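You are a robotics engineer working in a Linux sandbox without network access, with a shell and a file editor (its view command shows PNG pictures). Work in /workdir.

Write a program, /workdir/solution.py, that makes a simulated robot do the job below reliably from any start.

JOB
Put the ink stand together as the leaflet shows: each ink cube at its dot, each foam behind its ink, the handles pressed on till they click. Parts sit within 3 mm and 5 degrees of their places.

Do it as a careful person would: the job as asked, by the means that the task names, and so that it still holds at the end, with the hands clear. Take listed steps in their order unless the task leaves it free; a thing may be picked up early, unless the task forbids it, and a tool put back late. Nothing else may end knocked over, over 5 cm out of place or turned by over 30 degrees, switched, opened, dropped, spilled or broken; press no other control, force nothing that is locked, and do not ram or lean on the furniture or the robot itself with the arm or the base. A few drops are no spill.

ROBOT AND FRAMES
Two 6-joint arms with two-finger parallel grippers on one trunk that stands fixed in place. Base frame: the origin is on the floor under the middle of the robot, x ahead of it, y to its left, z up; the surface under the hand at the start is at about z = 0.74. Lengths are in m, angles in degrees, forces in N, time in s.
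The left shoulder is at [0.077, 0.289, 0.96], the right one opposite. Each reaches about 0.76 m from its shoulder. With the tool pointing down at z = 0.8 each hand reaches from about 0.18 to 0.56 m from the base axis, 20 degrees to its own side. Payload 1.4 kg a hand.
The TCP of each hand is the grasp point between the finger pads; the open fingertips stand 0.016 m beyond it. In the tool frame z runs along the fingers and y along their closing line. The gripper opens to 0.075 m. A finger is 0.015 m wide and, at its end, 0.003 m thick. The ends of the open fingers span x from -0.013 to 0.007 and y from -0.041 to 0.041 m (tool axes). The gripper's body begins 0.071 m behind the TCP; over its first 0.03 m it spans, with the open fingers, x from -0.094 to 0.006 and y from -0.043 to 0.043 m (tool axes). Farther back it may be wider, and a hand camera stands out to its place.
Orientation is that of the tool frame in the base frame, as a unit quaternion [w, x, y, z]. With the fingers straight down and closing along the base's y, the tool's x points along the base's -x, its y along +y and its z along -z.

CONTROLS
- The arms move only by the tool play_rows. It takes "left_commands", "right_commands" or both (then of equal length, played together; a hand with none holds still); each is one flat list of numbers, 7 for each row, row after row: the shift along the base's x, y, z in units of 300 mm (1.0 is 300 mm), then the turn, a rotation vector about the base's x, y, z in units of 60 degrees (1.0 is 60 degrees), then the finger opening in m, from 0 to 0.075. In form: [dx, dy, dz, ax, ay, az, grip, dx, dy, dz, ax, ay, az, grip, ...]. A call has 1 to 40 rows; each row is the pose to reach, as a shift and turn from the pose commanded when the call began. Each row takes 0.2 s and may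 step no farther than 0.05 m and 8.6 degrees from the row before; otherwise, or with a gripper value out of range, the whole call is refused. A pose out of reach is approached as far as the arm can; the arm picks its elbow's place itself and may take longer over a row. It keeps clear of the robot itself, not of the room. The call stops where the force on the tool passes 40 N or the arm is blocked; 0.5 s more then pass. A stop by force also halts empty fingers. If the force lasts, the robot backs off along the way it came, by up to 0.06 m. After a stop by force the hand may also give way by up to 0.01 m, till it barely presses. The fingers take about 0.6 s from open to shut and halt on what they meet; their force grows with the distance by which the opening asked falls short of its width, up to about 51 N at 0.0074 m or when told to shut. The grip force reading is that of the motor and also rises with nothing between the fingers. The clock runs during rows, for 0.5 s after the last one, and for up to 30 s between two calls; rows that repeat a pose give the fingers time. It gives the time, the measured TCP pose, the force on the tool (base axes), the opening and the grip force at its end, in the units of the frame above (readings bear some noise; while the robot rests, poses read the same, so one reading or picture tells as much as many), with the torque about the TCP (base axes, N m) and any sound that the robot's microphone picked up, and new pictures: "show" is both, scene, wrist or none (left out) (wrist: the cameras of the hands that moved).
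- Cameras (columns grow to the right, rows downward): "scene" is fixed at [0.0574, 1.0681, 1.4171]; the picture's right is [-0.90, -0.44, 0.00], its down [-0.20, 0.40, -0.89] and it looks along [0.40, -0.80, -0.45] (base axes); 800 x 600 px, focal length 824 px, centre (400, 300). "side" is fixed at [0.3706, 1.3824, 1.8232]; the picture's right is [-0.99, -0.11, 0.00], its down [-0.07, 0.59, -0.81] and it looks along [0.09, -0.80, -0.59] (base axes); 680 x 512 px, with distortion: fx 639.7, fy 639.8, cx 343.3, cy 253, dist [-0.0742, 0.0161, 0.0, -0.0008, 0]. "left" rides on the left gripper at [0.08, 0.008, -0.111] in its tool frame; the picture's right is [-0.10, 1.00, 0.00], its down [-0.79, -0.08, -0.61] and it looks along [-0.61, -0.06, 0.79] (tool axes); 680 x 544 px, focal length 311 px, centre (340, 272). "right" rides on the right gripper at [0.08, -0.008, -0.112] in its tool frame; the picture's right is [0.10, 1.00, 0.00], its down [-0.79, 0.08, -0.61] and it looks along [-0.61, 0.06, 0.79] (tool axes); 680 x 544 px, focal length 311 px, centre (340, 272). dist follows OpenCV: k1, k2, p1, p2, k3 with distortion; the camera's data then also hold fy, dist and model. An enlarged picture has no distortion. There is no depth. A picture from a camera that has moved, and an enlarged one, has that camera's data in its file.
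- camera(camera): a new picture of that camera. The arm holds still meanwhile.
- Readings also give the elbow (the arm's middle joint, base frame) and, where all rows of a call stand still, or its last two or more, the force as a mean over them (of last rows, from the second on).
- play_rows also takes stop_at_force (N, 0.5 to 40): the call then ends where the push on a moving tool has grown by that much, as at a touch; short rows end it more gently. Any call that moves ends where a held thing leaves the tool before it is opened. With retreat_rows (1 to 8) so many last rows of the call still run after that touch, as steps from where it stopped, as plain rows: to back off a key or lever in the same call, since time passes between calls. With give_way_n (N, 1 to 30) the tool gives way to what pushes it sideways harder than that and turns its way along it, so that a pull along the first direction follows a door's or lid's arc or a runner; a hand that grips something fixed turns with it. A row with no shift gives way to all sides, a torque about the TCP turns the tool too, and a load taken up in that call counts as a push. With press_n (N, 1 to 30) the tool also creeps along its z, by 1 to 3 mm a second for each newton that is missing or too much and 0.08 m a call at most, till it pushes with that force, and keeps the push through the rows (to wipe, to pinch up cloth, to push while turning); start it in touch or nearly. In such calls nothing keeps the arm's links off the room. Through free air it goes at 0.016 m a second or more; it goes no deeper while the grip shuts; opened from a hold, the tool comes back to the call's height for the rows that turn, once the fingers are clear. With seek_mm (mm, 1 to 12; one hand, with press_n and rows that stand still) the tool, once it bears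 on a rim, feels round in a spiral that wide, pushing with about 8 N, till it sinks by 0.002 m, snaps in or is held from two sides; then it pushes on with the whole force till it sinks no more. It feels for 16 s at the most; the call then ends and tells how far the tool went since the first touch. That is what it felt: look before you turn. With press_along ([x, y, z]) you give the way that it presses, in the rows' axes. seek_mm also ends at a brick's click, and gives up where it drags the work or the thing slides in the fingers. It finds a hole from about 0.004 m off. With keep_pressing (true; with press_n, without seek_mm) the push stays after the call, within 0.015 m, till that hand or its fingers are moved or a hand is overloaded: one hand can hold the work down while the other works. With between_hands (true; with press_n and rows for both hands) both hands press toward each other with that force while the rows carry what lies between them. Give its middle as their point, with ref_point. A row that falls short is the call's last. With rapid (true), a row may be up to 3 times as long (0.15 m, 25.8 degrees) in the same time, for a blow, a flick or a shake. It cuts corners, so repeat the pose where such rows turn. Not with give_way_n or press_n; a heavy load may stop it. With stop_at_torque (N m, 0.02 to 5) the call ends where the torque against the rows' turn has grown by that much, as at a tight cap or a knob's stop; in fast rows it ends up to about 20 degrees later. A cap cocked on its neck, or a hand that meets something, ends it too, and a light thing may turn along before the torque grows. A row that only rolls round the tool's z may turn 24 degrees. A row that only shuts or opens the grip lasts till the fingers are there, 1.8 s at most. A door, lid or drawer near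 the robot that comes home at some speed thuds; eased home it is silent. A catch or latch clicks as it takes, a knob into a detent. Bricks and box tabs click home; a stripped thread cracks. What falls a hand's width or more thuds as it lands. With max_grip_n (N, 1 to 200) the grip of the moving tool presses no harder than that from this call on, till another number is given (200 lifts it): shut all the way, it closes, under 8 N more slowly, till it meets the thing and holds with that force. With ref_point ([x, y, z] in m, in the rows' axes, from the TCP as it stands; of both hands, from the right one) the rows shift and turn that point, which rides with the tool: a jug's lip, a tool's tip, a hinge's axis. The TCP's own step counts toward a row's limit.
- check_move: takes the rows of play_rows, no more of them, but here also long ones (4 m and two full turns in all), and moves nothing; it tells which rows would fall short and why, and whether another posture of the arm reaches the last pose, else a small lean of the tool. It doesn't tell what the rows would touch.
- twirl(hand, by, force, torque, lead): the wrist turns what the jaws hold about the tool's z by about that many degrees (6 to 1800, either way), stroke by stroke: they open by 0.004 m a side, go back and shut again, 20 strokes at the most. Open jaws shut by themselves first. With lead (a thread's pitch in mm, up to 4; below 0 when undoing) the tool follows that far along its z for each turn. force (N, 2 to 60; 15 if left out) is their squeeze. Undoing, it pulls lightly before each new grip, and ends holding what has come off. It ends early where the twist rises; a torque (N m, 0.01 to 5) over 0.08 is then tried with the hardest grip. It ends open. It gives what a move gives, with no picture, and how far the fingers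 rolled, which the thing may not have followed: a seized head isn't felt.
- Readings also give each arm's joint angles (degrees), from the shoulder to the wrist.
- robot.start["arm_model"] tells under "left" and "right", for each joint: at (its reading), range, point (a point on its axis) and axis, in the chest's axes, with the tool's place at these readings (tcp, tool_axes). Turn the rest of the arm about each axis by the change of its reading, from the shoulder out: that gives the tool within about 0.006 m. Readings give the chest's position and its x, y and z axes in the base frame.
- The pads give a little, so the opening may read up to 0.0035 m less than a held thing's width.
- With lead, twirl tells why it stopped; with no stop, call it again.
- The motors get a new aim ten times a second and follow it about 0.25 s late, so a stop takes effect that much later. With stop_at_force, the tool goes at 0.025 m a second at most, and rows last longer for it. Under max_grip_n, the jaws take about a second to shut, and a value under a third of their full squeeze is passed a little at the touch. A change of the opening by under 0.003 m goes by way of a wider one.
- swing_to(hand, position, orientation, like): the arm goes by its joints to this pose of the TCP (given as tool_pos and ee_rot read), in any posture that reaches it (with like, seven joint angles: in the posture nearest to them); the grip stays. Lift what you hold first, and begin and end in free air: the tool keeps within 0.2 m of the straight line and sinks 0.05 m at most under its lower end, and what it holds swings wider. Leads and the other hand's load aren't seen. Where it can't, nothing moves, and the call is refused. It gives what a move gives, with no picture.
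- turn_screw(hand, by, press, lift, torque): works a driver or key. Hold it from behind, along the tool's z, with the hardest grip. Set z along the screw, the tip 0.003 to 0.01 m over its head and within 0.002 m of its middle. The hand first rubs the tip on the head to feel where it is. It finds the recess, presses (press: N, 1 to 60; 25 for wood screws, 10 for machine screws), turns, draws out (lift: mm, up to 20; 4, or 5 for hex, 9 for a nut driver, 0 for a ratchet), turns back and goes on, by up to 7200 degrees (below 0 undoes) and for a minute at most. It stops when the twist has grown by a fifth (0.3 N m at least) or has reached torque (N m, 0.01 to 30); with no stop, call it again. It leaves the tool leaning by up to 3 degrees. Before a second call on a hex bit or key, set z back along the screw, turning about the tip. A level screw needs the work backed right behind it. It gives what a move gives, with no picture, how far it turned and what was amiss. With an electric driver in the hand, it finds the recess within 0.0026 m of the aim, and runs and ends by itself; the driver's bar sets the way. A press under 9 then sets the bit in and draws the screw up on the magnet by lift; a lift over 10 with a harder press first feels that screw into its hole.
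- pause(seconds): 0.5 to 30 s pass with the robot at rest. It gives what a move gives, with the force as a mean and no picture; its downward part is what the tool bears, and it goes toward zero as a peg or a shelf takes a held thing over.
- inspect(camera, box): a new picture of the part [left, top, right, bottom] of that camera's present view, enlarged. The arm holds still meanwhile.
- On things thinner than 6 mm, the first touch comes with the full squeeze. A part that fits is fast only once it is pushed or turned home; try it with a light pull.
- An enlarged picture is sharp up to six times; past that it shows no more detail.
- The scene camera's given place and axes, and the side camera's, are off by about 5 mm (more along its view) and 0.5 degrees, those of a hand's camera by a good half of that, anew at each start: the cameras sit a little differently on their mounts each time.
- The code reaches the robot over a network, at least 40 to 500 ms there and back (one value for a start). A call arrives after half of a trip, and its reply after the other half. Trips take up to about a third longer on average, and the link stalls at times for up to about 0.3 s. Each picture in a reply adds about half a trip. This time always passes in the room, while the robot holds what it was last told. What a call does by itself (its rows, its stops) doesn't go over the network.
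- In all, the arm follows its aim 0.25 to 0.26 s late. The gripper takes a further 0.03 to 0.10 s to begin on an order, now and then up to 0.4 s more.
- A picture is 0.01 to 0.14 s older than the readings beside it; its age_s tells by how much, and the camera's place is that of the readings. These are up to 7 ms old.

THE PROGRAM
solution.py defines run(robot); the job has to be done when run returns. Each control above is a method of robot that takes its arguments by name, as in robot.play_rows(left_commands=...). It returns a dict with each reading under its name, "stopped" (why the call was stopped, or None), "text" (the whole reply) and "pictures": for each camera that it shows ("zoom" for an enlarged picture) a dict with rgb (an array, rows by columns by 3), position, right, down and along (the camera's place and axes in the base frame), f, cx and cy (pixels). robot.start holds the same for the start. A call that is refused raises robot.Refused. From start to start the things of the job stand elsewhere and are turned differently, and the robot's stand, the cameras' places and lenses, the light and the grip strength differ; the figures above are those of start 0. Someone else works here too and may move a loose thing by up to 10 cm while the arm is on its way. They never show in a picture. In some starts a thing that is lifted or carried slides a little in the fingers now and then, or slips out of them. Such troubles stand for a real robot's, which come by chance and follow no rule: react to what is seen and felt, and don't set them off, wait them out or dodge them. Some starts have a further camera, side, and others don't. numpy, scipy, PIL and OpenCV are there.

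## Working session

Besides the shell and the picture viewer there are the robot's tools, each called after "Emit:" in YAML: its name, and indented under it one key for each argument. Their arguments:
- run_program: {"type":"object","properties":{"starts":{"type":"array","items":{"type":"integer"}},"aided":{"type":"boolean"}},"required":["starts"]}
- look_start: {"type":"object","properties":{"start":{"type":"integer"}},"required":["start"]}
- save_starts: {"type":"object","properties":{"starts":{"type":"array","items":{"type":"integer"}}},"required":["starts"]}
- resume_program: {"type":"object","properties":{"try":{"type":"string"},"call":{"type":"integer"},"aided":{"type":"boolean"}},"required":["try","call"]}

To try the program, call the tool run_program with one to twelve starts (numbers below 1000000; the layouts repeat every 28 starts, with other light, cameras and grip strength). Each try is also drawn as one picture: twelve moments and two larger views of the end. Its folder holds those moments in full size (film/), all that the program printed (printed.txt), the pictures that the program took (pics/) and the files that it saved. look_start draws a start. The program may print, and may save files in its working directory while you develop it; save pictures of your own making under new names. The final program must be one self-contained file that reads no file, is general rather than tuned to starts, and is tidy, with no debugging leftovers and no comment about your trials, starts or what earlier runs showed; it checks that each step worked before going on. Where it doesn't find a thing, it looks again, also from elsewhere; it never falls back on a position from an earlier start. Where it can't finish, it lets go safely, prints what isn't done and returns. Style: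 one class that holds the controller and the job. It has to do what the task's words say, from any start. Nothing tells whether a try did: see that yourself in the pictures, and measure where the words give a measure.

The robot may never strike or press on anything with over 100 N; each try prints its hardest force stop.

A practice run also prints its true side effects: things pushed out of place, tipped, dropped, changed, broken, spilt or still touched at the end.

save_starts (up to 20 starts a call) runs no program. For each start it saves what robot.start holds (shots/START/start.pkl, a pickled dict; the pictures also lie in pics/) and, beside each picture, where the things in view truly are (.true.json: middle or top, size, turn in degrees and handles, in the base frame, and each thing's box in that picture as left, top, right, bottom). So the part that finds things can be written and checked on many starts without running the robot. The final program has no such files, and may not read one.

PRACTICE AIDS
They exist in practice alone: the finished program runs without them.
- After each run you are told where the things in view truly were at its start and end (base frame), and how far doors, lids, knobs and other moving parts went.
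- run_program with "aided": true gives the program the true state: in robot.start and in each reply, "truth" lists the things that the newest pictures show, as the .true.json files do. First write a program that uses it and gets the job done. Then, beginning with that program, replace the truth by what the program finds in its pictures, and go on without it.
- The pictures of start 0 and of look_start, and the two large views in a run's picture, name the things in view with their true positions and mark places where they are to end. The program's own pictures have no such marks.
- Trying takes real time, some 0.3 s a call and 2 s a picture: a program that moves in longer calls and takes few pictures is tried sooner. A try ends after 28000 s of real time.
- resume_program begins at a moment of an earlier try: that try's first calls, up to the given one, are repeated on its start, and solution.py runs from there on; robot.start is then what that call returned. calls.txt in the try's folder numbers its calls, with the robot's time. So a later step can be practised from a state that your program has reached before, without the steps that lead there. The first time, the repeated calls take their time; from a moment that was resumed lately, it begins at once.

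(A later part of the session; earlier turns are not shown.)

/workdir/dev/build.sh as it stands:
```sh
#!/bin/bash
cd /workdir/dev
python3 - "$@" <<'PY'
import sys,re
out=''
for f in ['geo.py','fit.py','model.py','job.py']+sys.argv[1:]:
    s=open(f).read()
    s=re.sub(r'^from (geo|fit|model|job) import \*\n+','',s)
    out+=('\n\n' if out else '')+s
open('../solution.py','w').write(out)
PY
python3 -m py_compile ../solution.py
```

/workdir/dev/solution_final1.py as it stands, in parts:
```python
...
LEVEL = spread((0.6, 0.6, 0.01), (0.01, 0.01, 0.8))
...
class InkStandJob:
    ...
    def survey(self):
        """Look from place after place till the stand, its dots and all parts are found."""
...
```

Emit:
run_program:
  starts: [49,50,51,52,53,54,55,56,57,58,59,60]

```text
start 49: the program ran to its end; ended at 770 s after 447 calls; force stops 0; side effects: none; picture: runs/033_start49/film.png
truly, at the start (base frame, m): beech upright middle [0.49, 0.195, 0.785], turned -90.0 degrees; beech upright middle [0.49, 0.275, 0.785], turned -90.0 degrees; well bar middle [0.605, 0.227, 0.765], turned -90.0 degrees; mint green ink cube middle [0.47, -0.248, 0.76], turned -90.0 degrees; mint green blending foam middle [0.535, -0.316, 0.756], turned -90.0 degrees; teal ink cube middle [0.46, -0.326, 0.76], turned -129.0 degrees; teal blending foam middle [0.535, -0.18, 0.756], turned -90.0 degrees; blue ink cube middle [0.465, -0.165, 0.76], turned -132.0 degrees; blue blending foam middle [0.535, -0.248, 0.756], turned -90.0 degrees; beech handle middle [0.6, -0.18, 0.78], turned -90.0 degrees; beech handle middle [0.6, -0.248, 0.78], turned -90.0 degrees; beech handle middle [0.6, -0.316, 0.78], turned -90.0 degrees; ink stand base middle [0.492, -0.005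, 0.76], turned -90.0 degrees; ink project board middle [0.565, -0.005, 0.751], turned -90.0 degrees
truly, at the end (base frame, m): beech upright middle [0.528, -0.107, 0.793], turned -90.0 degrees; beech upright middle [0.528, 0.097, 0.793], turned -90.0 degrees; well bar middle [0.527, -0.006, 0.822], turned -90.0 degrees; mint green ink cube middle [0.46, 0.056, 0.772], turned -90.0 degrees; mint green blending foam middle [0.527, 0.056, 0.83], turned -60.0 degrees; teal ink cube middle [0.459, -0.005, 0.772], turned -90.0 degrees; teal blending foam middle [0.528, -0.005, 0.83], turned -154.0 degrees; blue ink cube middle [0.46, -0.064, 0.772], turned -180.0 degrees; blue blending foam middle [0.526, -0.065, 0.83], turned -90.0 degrees; beech handle middle [0.527, 0.056, 0.87], turned -60.0 degrees; beech handle middle [0.528, -0.005, 0.87], turned -75.0 degrees; beech handle middle [0.526, -0.065, 0.87], turned -60.0 degrees; teal tea towel middle [0.507, 0.507, 0.749], its own corners [[0.405, 0.629, 0.741], [0.416, 0.385, 0.741], [0.596, 0.382, 0.742], [0.607, 0.627, 0.741]], 53% lying open; ink stand base middle [0.492, -0.005, 0.76], turned -90.0 degrees
The ink stand is together.

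start 50: the program ran to its end; ended at 634 s after 404 calls; force stops 0; side effects: none; picture: runs/033_start50/film.png
truly, at the start (base frame, m): beech upright middle [0.49, 0.245, 0.785], turned -90.0 degrees; beech upright middle [0.49, 0.325, 0.785], turned -90.0 degrees; well bar middle [0.605, 0.277, 0.765], turned -90.0 degrees; mint green ink cube middle [0.482, -0.214, 0.76], turned 151.0 degrees; mint green blending foam middle [0.535, -0.266, 0.756], turned -90.0 degrees; teal ink cube middle [0.47, -0.266, 0.76], turned -90.0 degrees; teal blending foam middle [0.535, -0.13, 0.756], turned -90.0 degrees; blue ink cube middle [0.47, -0.13, 0.76], turned -90.0 degrees; blue blending foam middle [0.535, -0.198, 0.756], turned -90.0 degrees; beech handle middle [0.608, -0.14, 0.78], turned -106.0 degrees; beech handle middle [0.6, -0.198, 0.78], turned -90.0 degrees; beech handle middle [0.6, -0.266, 0.78], turned -90.0 degrees; ink stand base middle [0.492, 0.045, 0.76], turned -90.0 degrees; ink project board middle [0.565, 0.045, 0.751], turned -90.0 degrees
truly, at the end (base frame, m): beech upright middle [0.527, -0.057, 0.793], turned -90.0 degrees; beech upright middle [0.528, 0.147, 0.793], turned -90.0 degrees; well bar middle [0.527, 0.045, 0.822], turned -90.0 degrees; mint green ink cube middle [0.461, 0.106, 0.772], turned -180.0 degrees; mint green blending foam middle [0.528, 0.106, 0.83], turned -75.0 degrees; teal ink cube middle [0.459, 0.045, 0.772], turned -180.0 degrees; teal blending foam middle [0.527, 0.046, 0.83], turned -115.0 degrees; blue ink cube middle [0.461, -0.014, 0.772], turned -90.0 degrees; blue blending foam middle [0.527, -0.014, 0.83], turned -90.0 degrees; beech handle middle [0.528, 0.106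, 0.87], turned -61.0 degrees; beech handle middle [0.527, 0.046, 0.87], turned -76.0 degrees; beech handle middle [0.527, -0.014, 0.87], turned -60.0 degrees; teal tea towel middle [0.507, 0.557, 0.749], its own corners [[0.405, 0.679, 0.741], [0.416, 0.435, 0.741], [0.596, 0.432, 0.742], [0.607, 0.677, 0.741]], 53% lying open; ink stand base middle [0.492, 0.045, 0.76], turned -90.0 degrees
The ink stand is together.

start 51: the program ran to its end; ended at 807 s after 486 calls; force stops 0; side effects: none; picture: runs/033_start51/film.png
truly, at the start (base frame, m): beech upright middle [0.49, 0.195, 0.785], turned -90.0 degrees; beech upright middle [0.49, 0.275, 0.785], turned -90.0 degrees; well bar middle [0.605, 0.227, 0.765], turned -90.0 degrees; mint green ink cube middle [0.47, -0.248, 0.76], turned -90.0 degrees; mint green blending foam middle [0.535, -0.316, 0.756], turned -90.0 degrees; teal ink cube middle [0.464, -0.329, 0.76], turned -108.0 degrees; teal blending foam middle [0.547, -0.198, 0.756], turned 96.0 degrees; blue ink cube middle [0.47, -0.18, 0.76], turned -90.0 degrees; blue blending foam middle [0.535, -0.248, 0.756], turned -90.0 degrees; beech handle middle [0.601, -0.193, 0.78], turned 36.0 degrees; beech handle middle [0.6, -0.248, 0.78], turned -90.0 degrees; beech handle middle [0.6, -0.316, 0.78], turned -90.0 degrees; ink stand base middle [0.492, -0.005, 0.76], turned -90.0 degrees; ink project board middle [0.565, -0.005, 0.751], turned -90.0 degrees
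truly, at the end (base frame, m): beech upright middle [0.528, -0.107, 0.793], turned -90.0 degrees; beech upright middle [0.527, 0.097, 0.793], turned -90.0 degrees; well bar middle [0.528, -0.004, 0.822], turned -90.0 degrees; mint green ink cube middle [0.459, 0.056, 0.772], turned -90.0 degrees; mint green blending foam middle [0.529, 0.056, 0.83], turned -52.0 degrees; teal ink cube middle [0.46, -0.005, 0.772], turned -91.0 degrees; teal blending foam middle [0.529, -0.004, 0.83], turned 111.0 degrees; blue ink cube middle [0.459, -0.065, 0.772], turned -90.0 degrees; blue blending foam middle [0.529, -0.064, 0.83], turned -45.0 degrees; beech handle middle [0.529, 0.056, 0.87], turned 52.0 degrees; beech handle middle [0.529, -0.004, 0.87], turned -60.0 degrees; beech handle middle [0.529, -0.064, 0.87], turned -75.0 degrees; teal tea towel middle [0.506, 0.507, 0.749], its own corners [[0.404, 0.629, 0.741], [0.416, 0.385, 0.741], [0.596, 0.383, 0.742], [0.606, 0.628, 0.741]], 53% lying open; ink stand base middle [0.492, -0.005, 0.76], turned -90.0 degrees
The ink stand is together.

start 52: the program ran to its end; ended at 638 s after 432 calls; force stops 0; side effects: none; picture: runs/033_start52/film.png
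truly, at the start (base frame, m): beech upright middle [0.49, 0.195, 0.785], turned -90.0 degrees; beech upright middle [0.49, 0.275, 0.785], turned -90.0 degrees; well bar middle [0.605, 0.227, 0.765], turned -90.0 degrees; mint green ink cube middle [0.47, -0.248, 0.76], turned -90.0 degrees; mint green blending foam middle [0.552, -0.327, 0.756], turned -84.0 degrees; teal ink cube middle [0.47, -0.316, 0.76], turned -90.0 degrees; teal blending foam middle [0.55, -0.167, 0.756], turned -144.0 degrees; blue ink cube middle [0.47, -0.18, 0.76], turned -90.0 degrees; blue blending foam middle [0.535, -0.248, 0.756], turned -90.0 degrees; beech handle middle [0.6, -0.18, 0.78], turned -90.0 degrees; beech handle middle [0.6, -0.248, 0.78], turned -90.0 degrees; beech handle middle [0.6, -0.316, 0.78], turned -90.0 degrees; ink stand base middle [0.492, -0.005, 0.76], turned -90.0 degrees; ink project board middle [0.565, -0.005, 0.751], turned -90.0 degrees
truly, at the end (base frame, m): beech upright middle [0.527, -0.107, 0.793], turned -90.0 degrees; beech upright middle [0.527, 0.097, 0.793], turned -90.0 degrees; well bar middle [0.527, -0.005, 0.822], turned -90.0 degrees; mint green ink cube middle [0.46, 0.055, 0.772], turned -90.0 degrees; mint green blending foam middle [0.527, 0.056, 0.83], turned -67.0 degrees; teal ink cube middle [0.46, -0.005, 0.772], turned -89.0 degrees; teal blending foam middle [0.526, -0.004, 0.83], turned -175.0 degrees; blue ink cube middle [0.46, -0.064, 0.772], turned -90.0 degrees; blue blending foam middle [0.526, -0.064, 0.83], turned -90.0 degrees; beech handle middle [0.527, 0.056, 0.87], turned -60.0 degrees; beech handle middle [0.526, -0.004, 0.87], turned -75.0 degrees; beech handle middle [0.526, -0.064, 0.87], turned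 -60.0 degrees; teal tea towel middle [0.506, 0.507, 0.749], its own corners [[0.404, 0.629, 0.741], [0.416, 0.385, 0.741], [0.596, 0.383, 0.742], [0.606, 0.628, 0.741]], 53% lying open; ink stand base middle [0.492, -0.005, 0.76], turned -90.0 degrees
The ink stand is together.

start 53: the program ran to its end; ended at 530 s after 437 calls; force stops 0; side effects: none; picture: runs/033_start53/film.png
truly, at the start (base frame, m): beech upright middle [0.49, 0.195, 0.785], turned -90.0 degrees; beech upright middle [0.49, 0.275, 0.785], turned -90.0 degrees; well bar middle [0.605, 0.227, 0.765], turned -90.0 degrees; mint green ink cube middle [0.47, -0.248, 0.76], turned -90.0 degrees; mint green blending foam middle [0.535, -0.316, 0.756], turned -90.0 degrees; teal ink cube middle [0.47, -0.316, 0.76], turned -90.0 degrees; teal blending foam middle [0.535, -0.18, 0.756], turned -90.0 degrees; blue ink cube middle [0.47, -0.18, 0.76], turned -90.0 degrees; blue blending foam middle [0.535, -0.248, 0.756], turned -90.0 degrees; beech handle middle [0.592, -0.191, 0.78], turned 83.0 degrees; beech handle middle [0.6, -0.248, 0.78], turned -90.0 degrees; beech handle middle [0.6, -0.316, 0.78], turned -90.0 degrees; ink stand base middle [0.492, -0.005, 0.76], turned -90.0 degrees; ink project board middle [0.565, -0.005, 0.751], turned -90.0 degrees
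truly, at the end (base frame, m): beech upright middle [0.527, -0.107, 0.793], turned -90.0 degrees; beech upright middle [0.527, 0.097, 0.793], turned -90.0 degrees; well bar middle [0.527, -0.005, 0.822], turned -90.0 degrees; mint green ink cube middle [0.459, 0.056, 0.772], turned -90.0 degrees; mint green blending foam middle [0.527, 0.057, 0.83], turned -45.0 degrees; teal ink cube middle [0.459, -0.005, 0.772], turned -90.0 degrees; teal blending foam middle [0.526, -0.004, 0.83], turned -136.0 degrees; blue ink cube middle [0.459, -0.065, 0.772], turned -90.0 degrees; blue blending foam middle [0.527, -0.064, 0.83], turned -75.0 degrees; beech handle middle [0.527, 0.057, 0.87], turned 98.0 degrees; beech handle middle [0.526, -0.004, 0.87], turned -60.0 degrees; beech handle middle [0.527, -0.064, 0.87], turned -75.0 degrees; teal tea towel middle [0.507, 0.507, 0.749], its own corners [[0.405, 0.629, 0.741], [0.416, 0.385, 0.741], [0.596, 0.382, 0.742], [0.607, 0.627, 0.741]], 53% lying open; ink stand base middle [0.492, -0.005, 0.76], turned -90.0 degrees
The ink stand is together.

start 54: the program ran to its end; ended at 596 s after 443 calls; force stops 0; side effects: none; picture: runs/033_start54/film.png
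truly, at the start (base frame, m): beech upright middle [0.49, 0.145, 0.785], turned -90.0 degrees; beech upright middle [0.49, 0.225, 0.785], turned -90.0 degrees; well bar middle [0.605, 0.177, 0.765], turned -90.0 degrees; mint green ink cube middle [0.457, -0.303, 0.76], turned -168.0 degrees; mint green blending foam middle [0.524, -0.386, 0.756], turned -172.0 degrees; teal ink cube middle [0.47, -0.366, 0.76], turned -90.0 degrees; teal blending foam middle [0.535, -0.23, 0.756], turned -90.0 degrees; blue ink cube middle [0.47, -0.23, 0.76], turned -90.0 degrees; blue blending foam middle [0.535, -0.298, 0.756], turned -90.0 degrees; beech handle middle [0.6, -0.23, 0.78], turned -90.0 degrees; beech handle middle [0.6, -0.298, 0.78], turned -90.0 degrees; beech handle middle [0.62, -0.382, 0.78], turned -76.0 degrees; ink stand base middle [0.492, -0.055, 0.76], turned -90.0 degrees; ink project board middle [0.565, -0.055, 0.751], turned -90.0 degrees
truly, at the end (base frame, m): beech upright middle [0.527, -0.157, 0.793], turned -90.0 degrees; beech upright middle [0.527, 0.047, 0.793], turned -90.0 degrees; well bar middle [0.527, -0.054, 0.822], turned -90.0 degrees; mint green ink cube middle [0.46, 0.005, 0.772], turned 180.0 degrees; mint green blending foam middle [0.526, 0.007, 0.83], turned -157.0 degrees; teal ink cube middle [0.46, -0.055, 0.772], turned -90.0 degrees; teal blending foam middle [0.527, -0.054, 0.83], turned -88.0 degrees; blue ink cube middle [0.459, -0.115, 0.772], turned -90.0 degrees; blue blending foam middle [0.528, -0.114, 0.83], turned -75.0 degrees; beech handle middle [0.526, 0.007, 0.87], turned -60.0 degrees; beech handle middle [0.527, -0.054, 0.87], turned -75.0 degrees; beech handle middle [0.528, -0.114, 0.87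], turned -75.0 degrees; teal tea towel middle [0.507, 0.457, 0.749], its own corners [[0.405, 0.579, 0.741], [0.416, 0.335, 0.741], [0.596, 0.332, 0.742], [0.607, 0.577, 0.741]], 53% lying open; ink stand base middle [0.492, -0.055, 0.76], turned -90.0 degrees
The ink stand is together.

start 55: the program ran to its end; ended at 526 s after 435 calls; force stops 0; side effects: none; picture: runs/033_start55/film.png
truly, at the start (base frame, m): beech upright middle [0.49, 0.195, 0.785], turned -90.0 degrees; beech upright middle [0.49, 0.275, 0.785], turned -90.0 degrees; well bar middle [0.605, 0.227, 0.765], turned -90.0 degrees; mint green ink cube middle [0.47, -0.248, 0.76], turned -90.0 degrees; mint green blending foam middle [0.535, -0.316, 0.756], turned -90.0 degrees; teal ink cube middle [0.47, -0.316, 0.76], turned -90.0 degrees; teal blending foam middle [0.526, -0.198, 0.756], turned -28.0 degrees; blue ink cube middle [0.47, -0.18, 0.76], turned -90.0 degrees; blue blending foam middle [0.535, -0.248, 0.756], turned -90.0 degrees; beech handle middle [0.6, -0.18, 0.78], turned -90.0 degrees; beech handle middle [0.6, -0.248, 0.78], turned -90.0 degrees; beech handle middle [0.6, -0.316, 0.78], turned -90.0 degrees; ink stand base middle [0.492, -0.005, 0.76], turned -90.0 degrees; ink project board middle [0.565, -0.005, 0.751], turned -90.0 degrees
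truly, at the end (base frame, m): beech upright middle [0.528, -0.107, 0.793], turned -89.0 degrees; beech upright middle [0.528, 0.097, 0.793], turned -90.0 degrees; well bar middle [0.528, -0.004, 0.822], turned -90.0 degrees; mint green ink cube middle [0.459, 0.056, 0.772], turned -90.0 degrees; mint green blending foam middle [0.528, 0.057, 0.83], turned -67.0 degrees; teal ink cube middle [0.459, -0.005, 0.772], turned -90.0 degrees; teal blending foam middle [0.528, -0.004, 0.83], turned -28.0 degrees; blue ink cube middle [0.46, -0.066, 0.772], turned -89.0 degrees; blue blending foam middle [0.528, -0.063, 0.83], turned -76.0 degrees; beech handle middle [0.528, 0.057, 0.87], turned -75.0 degrees; beech handle middle [0.528, -0.004, 0.87], turned -60.0 degrees; beech handle middle [0.528, -0.063, 0.87], turned -75.0 degrees; teal tea towel middle [0.507, 0.507, 0.749], its own corners [[0.405, 0.629, 0.741], [0.416, 0.385, 0.741], [0.596, 0.382, 0.742], [0.607, 0.627, 0.741]], 53% lying open; ink stand base middle [0.492, -0.005, 0.76], turned -90.0 degrees
The ink stand is together.

start 56: the program ran to its end; ended at 657 s after 445 calls; force stops 0; side effects: none; picture: runs/033_start56/film.png
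truly, at the start (base frame, m): beech upright middle [0.49, 0.245, 0.785], turned -90.0 degrees; beech upright middle [0.49, 0.325, 0.785], turned -90.0 degrees; well bar middle [0.605, 0.277, 0.765], turned -90.0 degrees; mint green ink cube middle [0.47, -0.198, 0.76], turned -90.0 degrees; mint green blending foam middle [0.535, -0.266, 0.756], turned -90.0 degrees; teal ink cube middle [0.47, -0.266, 0.76], turned -90.0 degrees; teal blending foam middle [0.535, -0.13, 0.756], turned -90.0 degrees; blue ink cube middle [0.488, -0.122, 0.76], turned -89.0 degrees; blue blending foam middle [0.535, -0.198, 0.756], turned -90.0 degrees; beech handle middle [0.6, -0.13, 0.78], turned -90.0 degrees; beech handle middle [0.6, -0.198, 0.78], turned -90.0 degrees; beech handle middle [0.603, -0.253, 0.78], turned 138.0 degrees; ink stand base middle [0.492, 0.045, 0.76], turned -90.0 degrees; ink project board middle [0.565, 0.045, 0.751], turned -90.0 degrees
truly, at the end (base frame, m): beech upright middle [0.528, -0.057, 0.793], turned -90.0 degrees; beech upright middle [0.527, 0.147, 0.793], turned -90.0 degrees; well bar middle [0.528, 0.044, 0.822], turned -90.0 degrees; mint green ink cube middle [0.46, 0.106, 0.772], turned -90.0 degrees; mint green blending foam middle [0.529, 0.105, 0.83], turned -44.0 degrees; teal ink cube middle [0.46, 0.045, 0.772], turned -90.0 degrees; teal blending foam middle [0.528, 0.046, 0.83], turned -120.0 degrees; blue ink cube middle [0.461, -0.015, 0.772], turned -90.0 degrees; blue blending foam middle [0.529, -0.015, 0.83], turned -45.0 degrees; beech handle middle [0.529, 0.105, 0.87], turned -90.0 degrees; beech handle middle [0.528, 0.046, 0.87], turned -60.0 degrees; beech handle middle [0.529, -0.015, 0.87], turned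 152.0 degrees; teal tea towel middle [0.507, 0.557, 0.749], its own corners [[0.405, 0.679, 0.741], [0.416, 0.435, 0.741], [0.596, 0.432, 0.742], [0.607, 0.677, 0.741]], 53% lying open; ink stand base middle [0.492, 0.045, 0.76], turned -90.0 degrees
Trying again: the bar isn't where it was.
The ink stand is together.

start 57: the program ran to its end; ended at 634 s after 429 calls; force stops 0; side effects: none; picture: runs/033_start57/film.png
truly, at the start (base frame, m): beech upright middle [0.49, 0.245, 0.785], turned -90.0 degrees; beech upright middle [0.49, 0.325, 0.785], turned -90.0 degrees; well bar middle [0.605, 0.277, 0.765], turned -90.0 degrees; mint green ink cube middle [0.47, -0.198, 0.76], turned -90.0 degrees; mint green blending foam middle [0.535, -0.266, 0.756], turned -90.0 degrees; teal ink cube middle [0.476, -0.257, 0.76], turned -17.0 degrees; teal blending foam middle [0.535, -0.13, 0.756], turned -90.0 degrees; blue ink cube middle [0.47, -0.13, 0.76], turned -90.0 degrees; blue blending foam middle [0.535, -0.198, 0.756], turned -90.0 degrees; beech handle middle [0.6, -0.13, 0.78], turned -90.0 degrees; beech handle middle [0.589, -0.183, 0.78], turned -127.0 degrees; beech handle middle [0.6, -0.266, 0.78], turned -90.0 degrees; ink stand base middle [0.492, 0.045, 0.76], turned -90.0 degrees; ink project board middle [0.565, 0.045, 0.751], turned -90.0 degrees
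truly, at the end (base frame, m): beech upright middle [0.527, -0.057, 0.793], turned -91.0 degrees; beech upright middle [0.528, 0.147, 0.793], turned -90.0 degrees; well bar middle [0.528, 0.045, 0.822], turned -90.0 degrees; mint green ink cube middle [0.46, 0.105, 0.772], turned -90.0 degrees; mint green blending foam middle [0.529, 0.106, 0.83], turned -77.0 degrees; teal ink cube middle [0.461, 0.046, 0.772], turned 0.0 degrees; teal blending foam middle [0.529, 0.045, 0.83], turned -84.0 degrees; blue ink cube middle [0.46, -0.015, 0.772], turned -90.0 degrees; blue blending foam middle [0.526, -0.014, 0.83], turned -90.0 degrees; beech handle middle [0.529, 0.106, 0.87], turned -46.0 degrees; beech handle middle [0.529, 0.045, 0.87], turned -113.0 degrees; beech handle middle [0.526, -0.014, 0.87], turned -60.0 degrees; teal tea towel middle [0.507, 0.557, 0.749], its own corners [[0.405, 0.679, 0.741], [0.416, 0.435, 0.741], [0.596, 0.432, 0.742], [0.607, 0.677, 0.741]], 53% lying open; ink stand base middle [0.492, 0.045, 0.76], turned -90.0 degrees
The ink stand is together.

start 58: the program ran to its end; ended at 92 s after 29 calls; force stops 0; side effects: none; picture: runs/033_start58/film.png
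truly, at the start (base frame, m): beech upright middle [0.49, 0.245, 0.785], turned -90.0 degrees; beech upright middle [0.49, 0.325, 0.785], turned -90.0 degrees; well bar middle [0.605, 0.277, 0.765], turned -90.0 degrees; mint green ink cube middle [0.47, -0.198, 0.76], turned -90.0 degrees; mint green blending foam middle [0.535, -0.266, 0.756], turned -90.0 degrees; teal ink cube middle [0.47, -0.266, 0.76], turned -90.0 degrees; teal blending foam middle [0.535, -0.13, 0.756], turned -90.0 degrees; blue ink cube middle [0.47, -0.13, 0.76], turned -90.0 degrees; blue blending foam middle [0.535, -0.198, 0.756], turned -90.0 degrees; beech handle middle [0.611, -0.145, 0.78], turned 79.0 degrees; beech handle middle [0.6, -0.198, 0.78], turned -90.0 degrees; beech handle middle [0.592, -0.251, 0.78], turned -1.0 degrees; ink stand base middle [0.492, 0.045, 0.76], turned -90.0 degrees; ink project board middle [0.565, 0.045, 0.751], turned -90.0 degrees
truly, at the end (base frame, m): beech upright middle [0.49, 0.245, 0.785], turned -90.0 degrees; beech upright middle [0.49, 0.325, 0.785], turned -90.0 degrees; well bar middle [0.605, 0.277, 0.765], turned -90.0 degrees; mint green ink cube middle [0.47, -0.198, 0.76], turned -90.0 degrees; mint green blending foam middle [0.535, -0.266, 0.756], turned -90.0 degrees; teal ink cube middle [0.47, -0.266, 0.76], turned -90.0 degrees; teal blending foam middle [0.535, -0.13, 0.756], turned -90.0 degrees; blue ink cube middle [0.47, -0.13, 0.76], turned -90.0 degrees; blue blending foam middle [0.535, -0.198, 0.756], turned -90.0 degrees; beech handle middle [0.611, -0.145, 0.78], turned 79.0 degrees; beech handle middle [0.6, -0.198, 0.78], turned -90.0 degrees; beech handle middle [0.592, -0.251, 0.78], turned -1.0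 degrees; teal tea towel middle [0.507, 0.557, 0.749], its own corners [[0.405, 0.679, 0.741], [0.416, 0.435, 0.741], [0.596, 0.432, 0.742], [0.607, 0.677, 0.741]], 53% lying open; ink stand base middle [0.492, 0.045, 0.76], turned -90.0 degrees; ink project board middle [0.565, 0.045, 0.751], turned -90.0 degrees
Not finished: not all parts and dots were found. Not in place: bar, cube, cube, cube, foam, foam, foam, handle, upright, upright, handle.

start 59: the program ran to its end; ended at 767 s after 462 calls; force stops 0; side effects: none; picture: runs/033_start59/film.png
truly, at the start (base frame, m): beech upright middle [0.49, 0.245, 0.785], turned -90.0 degrees; beech upright middle [0.49, 0.325, 0.785], turned -90.0 degrees; well bar middle [0.605, 0.277, 0.765], turned -90.0 degrees; mint green ink cube middle [0.47, -0.198, 0.76], turned -90.0 degrees; mint green blending foam middle [0.535, -0.266, 0.756], turned -90.0 degrees; teal ink cube middle [0.483, -0.267, 0.76], turned 167.0 degrees; teal blending foam middle [0.535, -0.13, 0.756], turned -90.0 degrees; blue ink cube middle [0.47, -0.13, 0.76], turned -90.0 degrees; blue blending foam middle [0.535, -0.198, 0.756], turned -90.0 degrees; beech handle middle [0.59, -0.116, 0.78], turned 134.0 degrees; beech handle middle [0.6, -0.198, 0.78], turned -90.0 degrees; beech handle middle [0.6, -0.266, 0.78], turned -90.0 degrees; ink stand base middle [0.492, 0.045, 0.76], turned -90.0 degrees; ink project board middle [0.565, 0.045, 0.751], turned -90.0 degrees
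truly, at the end (base frame, m): beech upright middle [0.528, -0.057, 0.793], turned -90.0 degrees; beech upright middle [0.528, 0.147, 0.793], turned -90.0 degrees; well bar middle [0.528, 0.045, 0.822], turned -90.0 degrees; mint green ink cube middle [0.46, 0.105, 0.772], turned -90.0 degrees; mint green blending foam middle [0.528, 0.106, 0.83], turned -94.0 degrees; teal ink cube middle [0.46, 0.044, 0.772], turned -179.0 degrees; teal blending foam middle [0.528, 0.046, 0.83], turned -59.0 degrees; blue ink cube middle [0.46, -0.015, 0.772], turned -89.0 degrees; blue blending foam middle [0.528, -0.015, 0.83], turned -91.0 degrees; beech handle middle [0.528, 0.106, 0.87], turned 164.0 degrees; beech handle middle [0.528, 0.046, 0.87], turned -75.0 degrees; beech handle middle [0.528, -0.015, 0.87], turned -60.0 degrees; teal tea towel middle [0.507, 0.557, 0.749], its own corners [[0.405, 0.679, 0.741], [0.416, 0.435, 0.741], [0.596, 0.432, 0.742], [0.607, 0.677, 0.741]], 53% lying open; ink stand base middle [0.492, 0.045, 0.76], turned -90.0 degrees; ink project board middle [0.565, 0.045, 0.751], turned -90.0 degrees
Trying again: the foam isn't where it was.
The ink stand is together.

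start 60: the program ran to its end; ended at 735 s after 419 calls; force stops 0; side effects: none; picture: runs/033_start60/film.png
truly, at the start (base frame, m): beech upright middle [0.49, 0.245, 0.785], turned -90.0 degrees; beech upright middle [0.49, 0.325, 0.785], turned -90.0 degrees; well bar middle [0.605, 0.277, 0.765], turned -90.0 degrees; mint green ink cube middle [0.482, -0.193, 0.76], turned -118.0 degrees; mint green blending foam middle [0.535, -0.266, 0.756], turned -90.0 degrees; teal ink cube middle [0.47, -0.266, 0.76], turned -90.0 degrees; teal blending foam middle [0.553, -0.148, 0.756], turned 5.0 degrees; blue ink cube middle [0.47, -0.13, 0.76], turned -90.0 degrees; blue blending foam middle [0.535, -0.198, 0.756], turned -90.0 degrees; beech handle middle [0.6, -0.13, 0.78], turned -90.0 degrees; beech handle middle [0.593, -0.209, 0.78], turned -36.0 degrees; beech handle middle [0.6, -0.266, 0.78], turned -90.0 degrees; ink stand base middle [0.492, 0.045, 0.76], turned -90.0 degrees; ink project board middle [0.565, 0.045, 0.751], turned -90.0 degrees
truly, at the end (base frame, m): beech upright middle [0.526, -0.057, 0.793], turned -90.0 degrees; beech upright middle [0.528, 0.147, 0.793], turned -90.0 degrees; well bar middle [0.526, 0.045, 0.822], turned -90.0 degrees; mint green ink cube middle [0.459, 0.105, 0.772], turned -90.0 degrees; mint green blending foam middle [0.528, 0.104, 0.83], turned -60.0 degrees; teal ink cube middle [0.46, 0.045, 0.772], turned -90.0 degrees; teal blending foam middle [0.527, 0.047, 0.83], turned 16.0 degrees; blue ink cube middle [0.46, -0.014, 0.772], turned -90.0 degrees; blue blending foam middle [0.526, -0.015, 0.83], turned -89.0 degrees; beech handle middle [0.528, 0.104, 0.87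], turned -45.0 degrees; beech handle middle [0.527, 0.047, 0.87], turned -21.0 degrees; beech handle middle [0.526, -0.015, 0.87], turned -60.0 degrees; teal tea towel middle [0.507, 0.557, 0.749], its own corners [[0.405, 0.679, 0.741], [0.416, 0.435, 0.741], [0.596, 0.432, 0.742], [0.607, 0.677, 0.741]], 53% lying open; ink stand base middle [0.492, 0.045, 0.76], turned -90.0 degrees
The ink stand is together.
```

```bash
cd /workdir/runs/033_start58; cat calls.txt | cut -c1-110 | head -40; ls pics | tr '\n' ' '; cat ../../dev/replay.py
```

```text
1 0.3 s camera
2 5.9 s play_rows
3 9.4 s play_rows
4 9.8 s camera
5 10.4 s inspect
6 11.2 s camera
7 21.4 s play_rows
8 25.4 s play_rows
9 25.8 s camera
10 26.3 s inspect
11 27.1 s camera
12 34.9 s play_rows
13 39.2 s play_rows
14 39.6 s camera
15 45.2 s play_rows
16 49.2 s play_rows
17 49.6 s camera
18 55.1 s play_rows
19 58.9 s play_rows
20 59.3 s camera
21 64.4 s play_rows
22 67.5 s play_rows
23 67.9 s camera
24 72.6 s play_rows
25 78.5 s play_rows
26 79.0 s camera
27 83.3 s play_rows
28 83.6 s camera
29 91.6 s play_rows
000_left.json 000_left.png 000_right.json 000_right.png 000_scene.json 000_scene.png 000_side.json 000_side.png 001_scene.json 001_scene.png 005_right.json 005_right.png 006_zoom.json 006_zoom.png 007_right.json 007_right.png 012_left.json 012_left.png 013_zoom.json 013_zoom.png 014_left.json 014_left.png 019_right.json 019_right.png 023_left.json 023_left.png 027_right.json 027_right.png 031_left.json 031_left.png 036_right.json 036_right.png 038_right.json 038_right.png import pickle,sys,os
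os.chdir('/workdir/pics')
exec(open('/workdir/dev/job.py').read().replace('from model import *','sys.path.insert(0,"/workdir/dev")\nfrom model import *'))
exec(open('/workdir/dev/probe.py').read().replace("open('log.txt','w')","sys.stdout"))
def load(run,n):
    name=n if isinstance(n,str) else f'S{n:03d}'
    st,arm,spots,vs=pickle.load(open(f'/workdir/runs/{run}/{name}.pkl','rb'))
    j=Probe.__new__(Probe);vars(j).update(st);j.n=getattr(j,'n',1)-1
    fix(j)
    views=[make_view(dict(rgb=cv2.imdecode(b,1),right=T[:3,0],down=T[:3,1],along=T[:3,2],position=T[:3,3],f=f,cx=c[0]+.5,cy=c[1]+.5)) for b,T,f,c in vs]
    j.pictures=lambda a,s=():views
    return j,arm,spots
```

```bash
cd /workdir/runs/033_start58/pics; python3 -c "
import cv2,numpy as np
a=[cv2.imread(f) for f in ['007_right.png','019_right.png','027_right.png','036_right.png']]
cv2.imwrite('/workdir/pics/m58.png',np.vstack([np.hstack(a[:2]),np.hstack(a[2:])]))"
```

```text
(no output)
```

View /workdir/pics/m58.png

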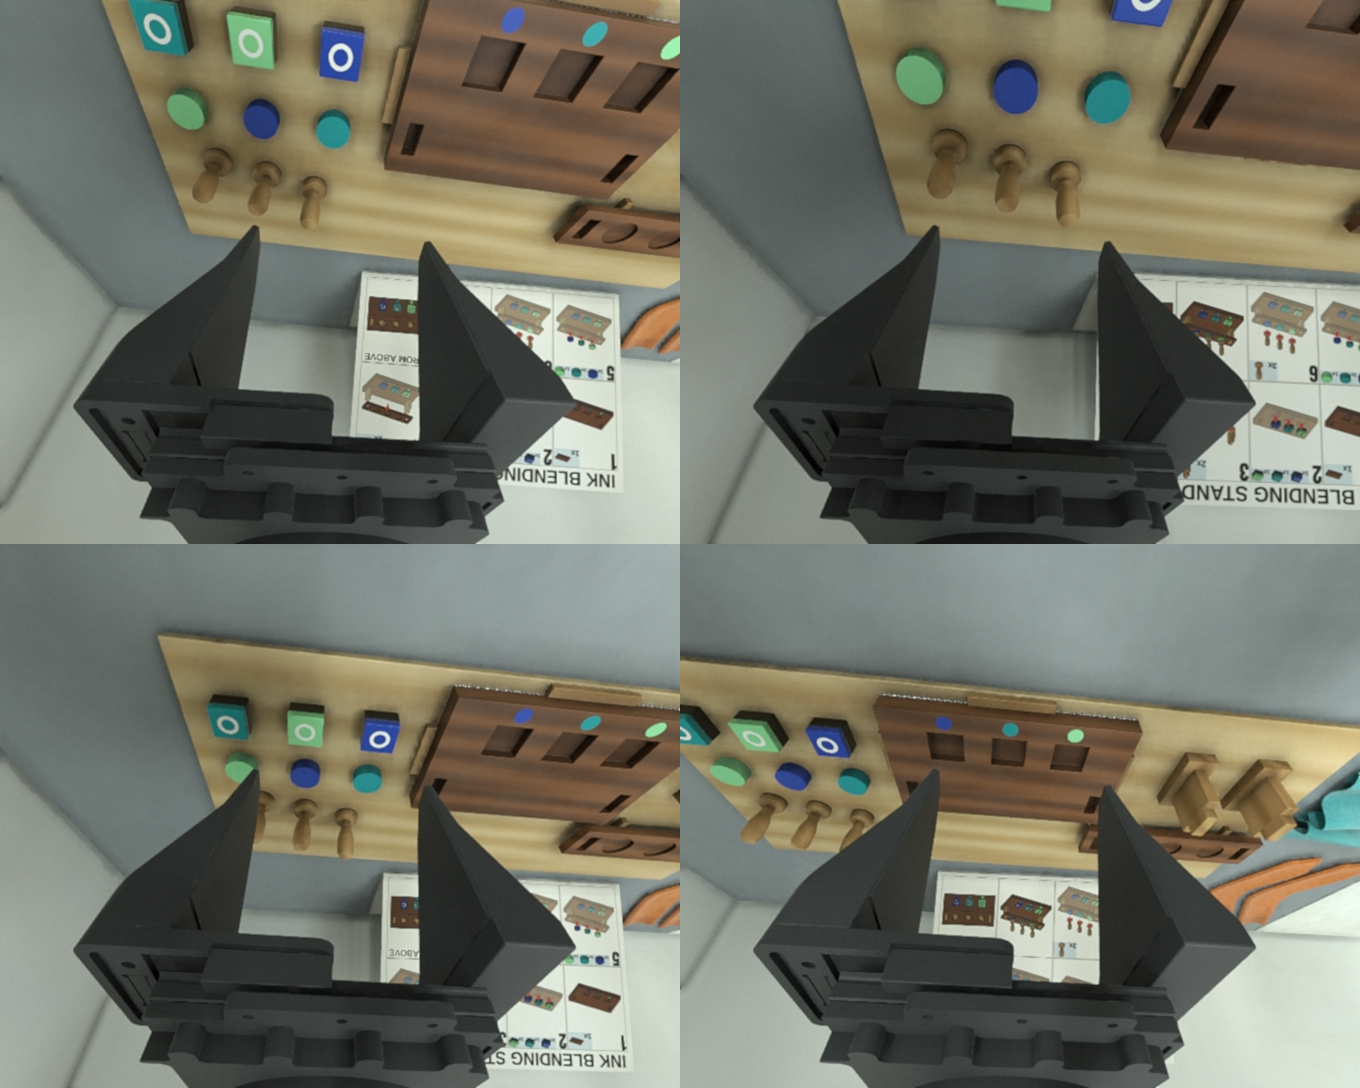

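```bash
cd /workdir/dev; cat > x11.py <<'E'
class Surveyor(Probe):
    def confirmed(s,sight,kind,g,doubt=LEVEL,least=0.68):
        r=super().confirmed(sight,kind,g,doubt,least)
        return r
    def run(s):
        try: s.survey();ok='ok'
        except Trouble as t: ok=str(t)
        print(ok,'looks',s.n,' '.join(f'{p.kind[:3]}{p.merit:.0f}' for p in s.parts))
def run(robot):
    Surveyor(robot).run()
E
./build.sh probe.py x11.py
```

```text
(no output)
```

Emit:
run_program:
  starts: [58]
  aided: true

```text
start 58: the program ran to its end; ended at 84 s after 28 calls; force stops 0; side effects: none; picture: runs/034_start58/film.png
truly, at the start (base frame, m): beech upright middle [0.49, 0.245, 0.785], turned -90.0 degrees; beech upright middle [0.49, 0.325, 0.785], turned -90.0 degrees; well bar middle [0.605, 0.277, 0.765], turned -90.0 degrees; mint green ink cube middle [0.47, -0.198, 0.76], turned -90.0 degrees; mint green blending foam middle [0.535, -0.266, 0.756], turned -90.0 degrees; teal ink cube middle [0.47, -0.266, 0.76], turned -90.0 degrees; teal blending foam middle [0.535, -0.13, 0.756], turned -90.0 degrees; blue ink cube middle [0.47, -0.13, 0.76], turned -90.0 degrees; blue blending foam middle [0.535, -0.198, 0.756], turned -90.0 degrees; beech handle middle [0.611, -0.145, 0.78], turned 79.0 degrees; beech handle middle [0.6, -0.198, 0.78], turned -90.0 degrees; beech handle middle [0.592, -0.251, 0.78], turned -1.0 degrees; ink stand base middle [0.492, 0.045, 0.76], turned -90.0 degrees; ink project board middle [0.565, 0.045, 0.751], turned -90.0 degrees
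truly, at the end (base frame, m): beech upright middle [0.49, 0.245, 0.785], turned -90.0 degrees; beech upright middle [0.49, 0.325, 0.785], turned -90.0 degrees; well bar middle [0.605, 0.277, 0.765], turned -90.0 degrees; mint green ink cube middle [0.47, -0.198, 0.76], turned -90.0 degrees; mint green blending foam middle [0.535, -0.266, 0.756], turned -90.0 degrees; teal ink cube middle [0.47, -0.266, 0.76], turned -90.0 degrees; teal blending foam middle [0.535, -0.13, 0.756], turned -90.0 degrees; blue ink cube middle [0.47, -0.13, 0.76], turned -90.0 degrees; blue blending foam middle [0.535, -0.198, 0.756], turned -90.0 degrees; beech handle middle [0.611, -0.145, 0.78], turned 79.0 degrees; beech handle middle [0.6, -0.198, 0.78], turned -90.0 degrees; beech handle middle [0.592, -0.251, 0.78], turned -1.0 degrees; ink stand base middle [0.492, 0.045, 0.76], turned -90.0 degrees; ink project board middle [0.565, 0.045, 0.751], turned -90.0 degrees; ink stand leaflet middle [0.855, 0.152, 0.873], turned -88.0 degrees; teal tea towel middle [0.507, 0.557, 0.749], its own corners [[0.405, 0.679, 0.741], [0.416, 0.435, 0.741], [0.596, 0.432, 0.742], [0.607, 0.677, 0.741]], 53% lying open
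not all parts and dots were found looks 8 bar35 cub32 cub24 cub21 foa8 foa6 foa6 han7 upr21 upr13 han9
```

```bash
cd /workdir/runs; grep -v "  play" 034_start58/log.txt | cut -c1-200 | head -70
```

```text
calib right True [-0.4 -0.3 3.5 | 0.1 -0.0 -0.1]
look1 #6 r cpu=2.3 surprise [18.1 -13.7 0.7 | -1.8 -1.5 1.0] boa1.00/73 bas0.95/270 sto0.29/37
spot bar n=1  
      (623.6 260.9 759.0 | -0.3 -0.0 -0.0) 35 (array([121.,  92.,  64.], dtype=float32), 29)
spot upright n=2 
spot cube n=18  
      (487.2 -145.9 749.0 | 89.3 0.0 0.0) 32 (array([ 47.,  74., 160.], dtype=float32), 227) 
      (487.0 -213.9 749.0 | 89.7 -0.0 0.0) 24 (array([116., 184., 127.], dtype=float32), 128) 
      (486.5 -282.1 749.0 | 89.4 -0.0 0.0) 21 (array([ 33., 125., 123.], dtype=float32), 179)
spot foam n=18  
      (551.8 -282.3 749.0 | -0.2 -0.0 -0.0) 8 (array([ 98., 157., 107.], dtype=float32), 127) 
      (551.8 -214.2 749.0 | -0.2 -0.0 -0.0) 6 (array([ 39.,  57., 113.], dtype=float32), 227) 
      (552.1 -146.2 749.0 | -0.2 0.0 -0.0) 6 (array([ 41., 137., 137.], dtype=float32), 180)
spot handle n=18  
      (628.3 -161.3 749.0 | -0.2 0.0 0.0) 7 (array([136., 114.,  73.], dtype=float32), 40)
calib left True [-2.6 0.5 -2.4 | -0.0 -0.0 0.0]
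look2 #11 l cpu=2.5 surprise [18.4 -16.6 2.1 | -2.0 -1.6 -1.1] boa1.00/73 bas0.93/251 sto0.71/137 bar0.87/182 cub1.00/16 foa0.87/8 foa0.93/17 han0.79/29
spot bar n=1 
spot upright n=2  
      (508.9 309.1 751.0 | 0.0 -0.0 0.0) 21 (array([96., 67., 35.], dtype=float32), 32) 
      (508.4 228.9 751.0 | 0.3 0.0 0.0) 13 (array([87., 64., 37.], dtype=float32), 32)
spot handle n=22 
look3 #14 r cpu=0.3 surprise [1.3 -1.3 0.1 | 0.2 0.3 -0.2] boa1.00/60 bas0.87/92 cub0.93/13 foa0.91/22 foa0.81/20 foa0.80/20 han0.64/30
spot bar n=1 
spot upright n=2 
spot handle n=19 
look4 #17 l cpu=0.3 surprise [-1.3 0.6 1.1 | -0.2 -0.1 0.1] boa1.00/53 bas0.95/139 sto0.81/128 bar0.94/184 upr0.68/70 upr0.76/68
spot bar n=1 
spot upright n=2 
spot handle n=28 
look5 #20 r cpu=0.4 surprise [-1.6 -1.8 -0.9 | -0.1 -0.1 -0.1] boa0.75/96 bas0.86/227 sto0.66/10 bar0.77/90 cub0.75/39 cub1.00/40 cub0.83/41 foa0.93/10 foa0.82/15 foa0.88/15 han0.82/27
spot bar n=1 
spot upright n=2 
spot handle n=21  
      (616.8 -214.4 749.0 | -0.2 0.0 0.0) 9 (array([123., 104.,  68.], dtype=float32), 40)
look6 #23 l cpu=0.3 surprise [-1.4 -0.8 -0.1 | 0.0 -0.2 -0.1] boa0.98/92 bas0.90/222 sto0.86/83 bar0.83/105 foa0.92/14 han0.84/29 upr0.80/21 upr0.66/41 han0.80/20
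spot bar n=1 
spot upright n=2 
spot handle n=27 
look7 #26 r cpu=0.4 surprise [0.9 -1.5 0.3 | -0.3 -0.1 -0.1] boa0.76/102 bas0.86/207 sto0.91/81 bar0.82/73 cub0.95/39 cub1.00/42 cub1.00/20 foa0.95/17 foa0.74/16 foa0.82/15 han0.77/11 upr0.65/45 upr0.
spot bar n=1 
spot upright n=2 
spot handle n=20 
look8 #28 r cpu=0.3 surprise [-0.7 1.3 0.9 | -0.0 0.2 0.0] boa1.00/60 bas1.00/127 sto0.91/43 bar0.81/173 foa0.80/28 han0.82/40 upr0.75/20 han0.86/31
spot bar n=1 
spot upright n=2 
spot handle n=23 
 * TROUBLE not all parts and dots were found
```

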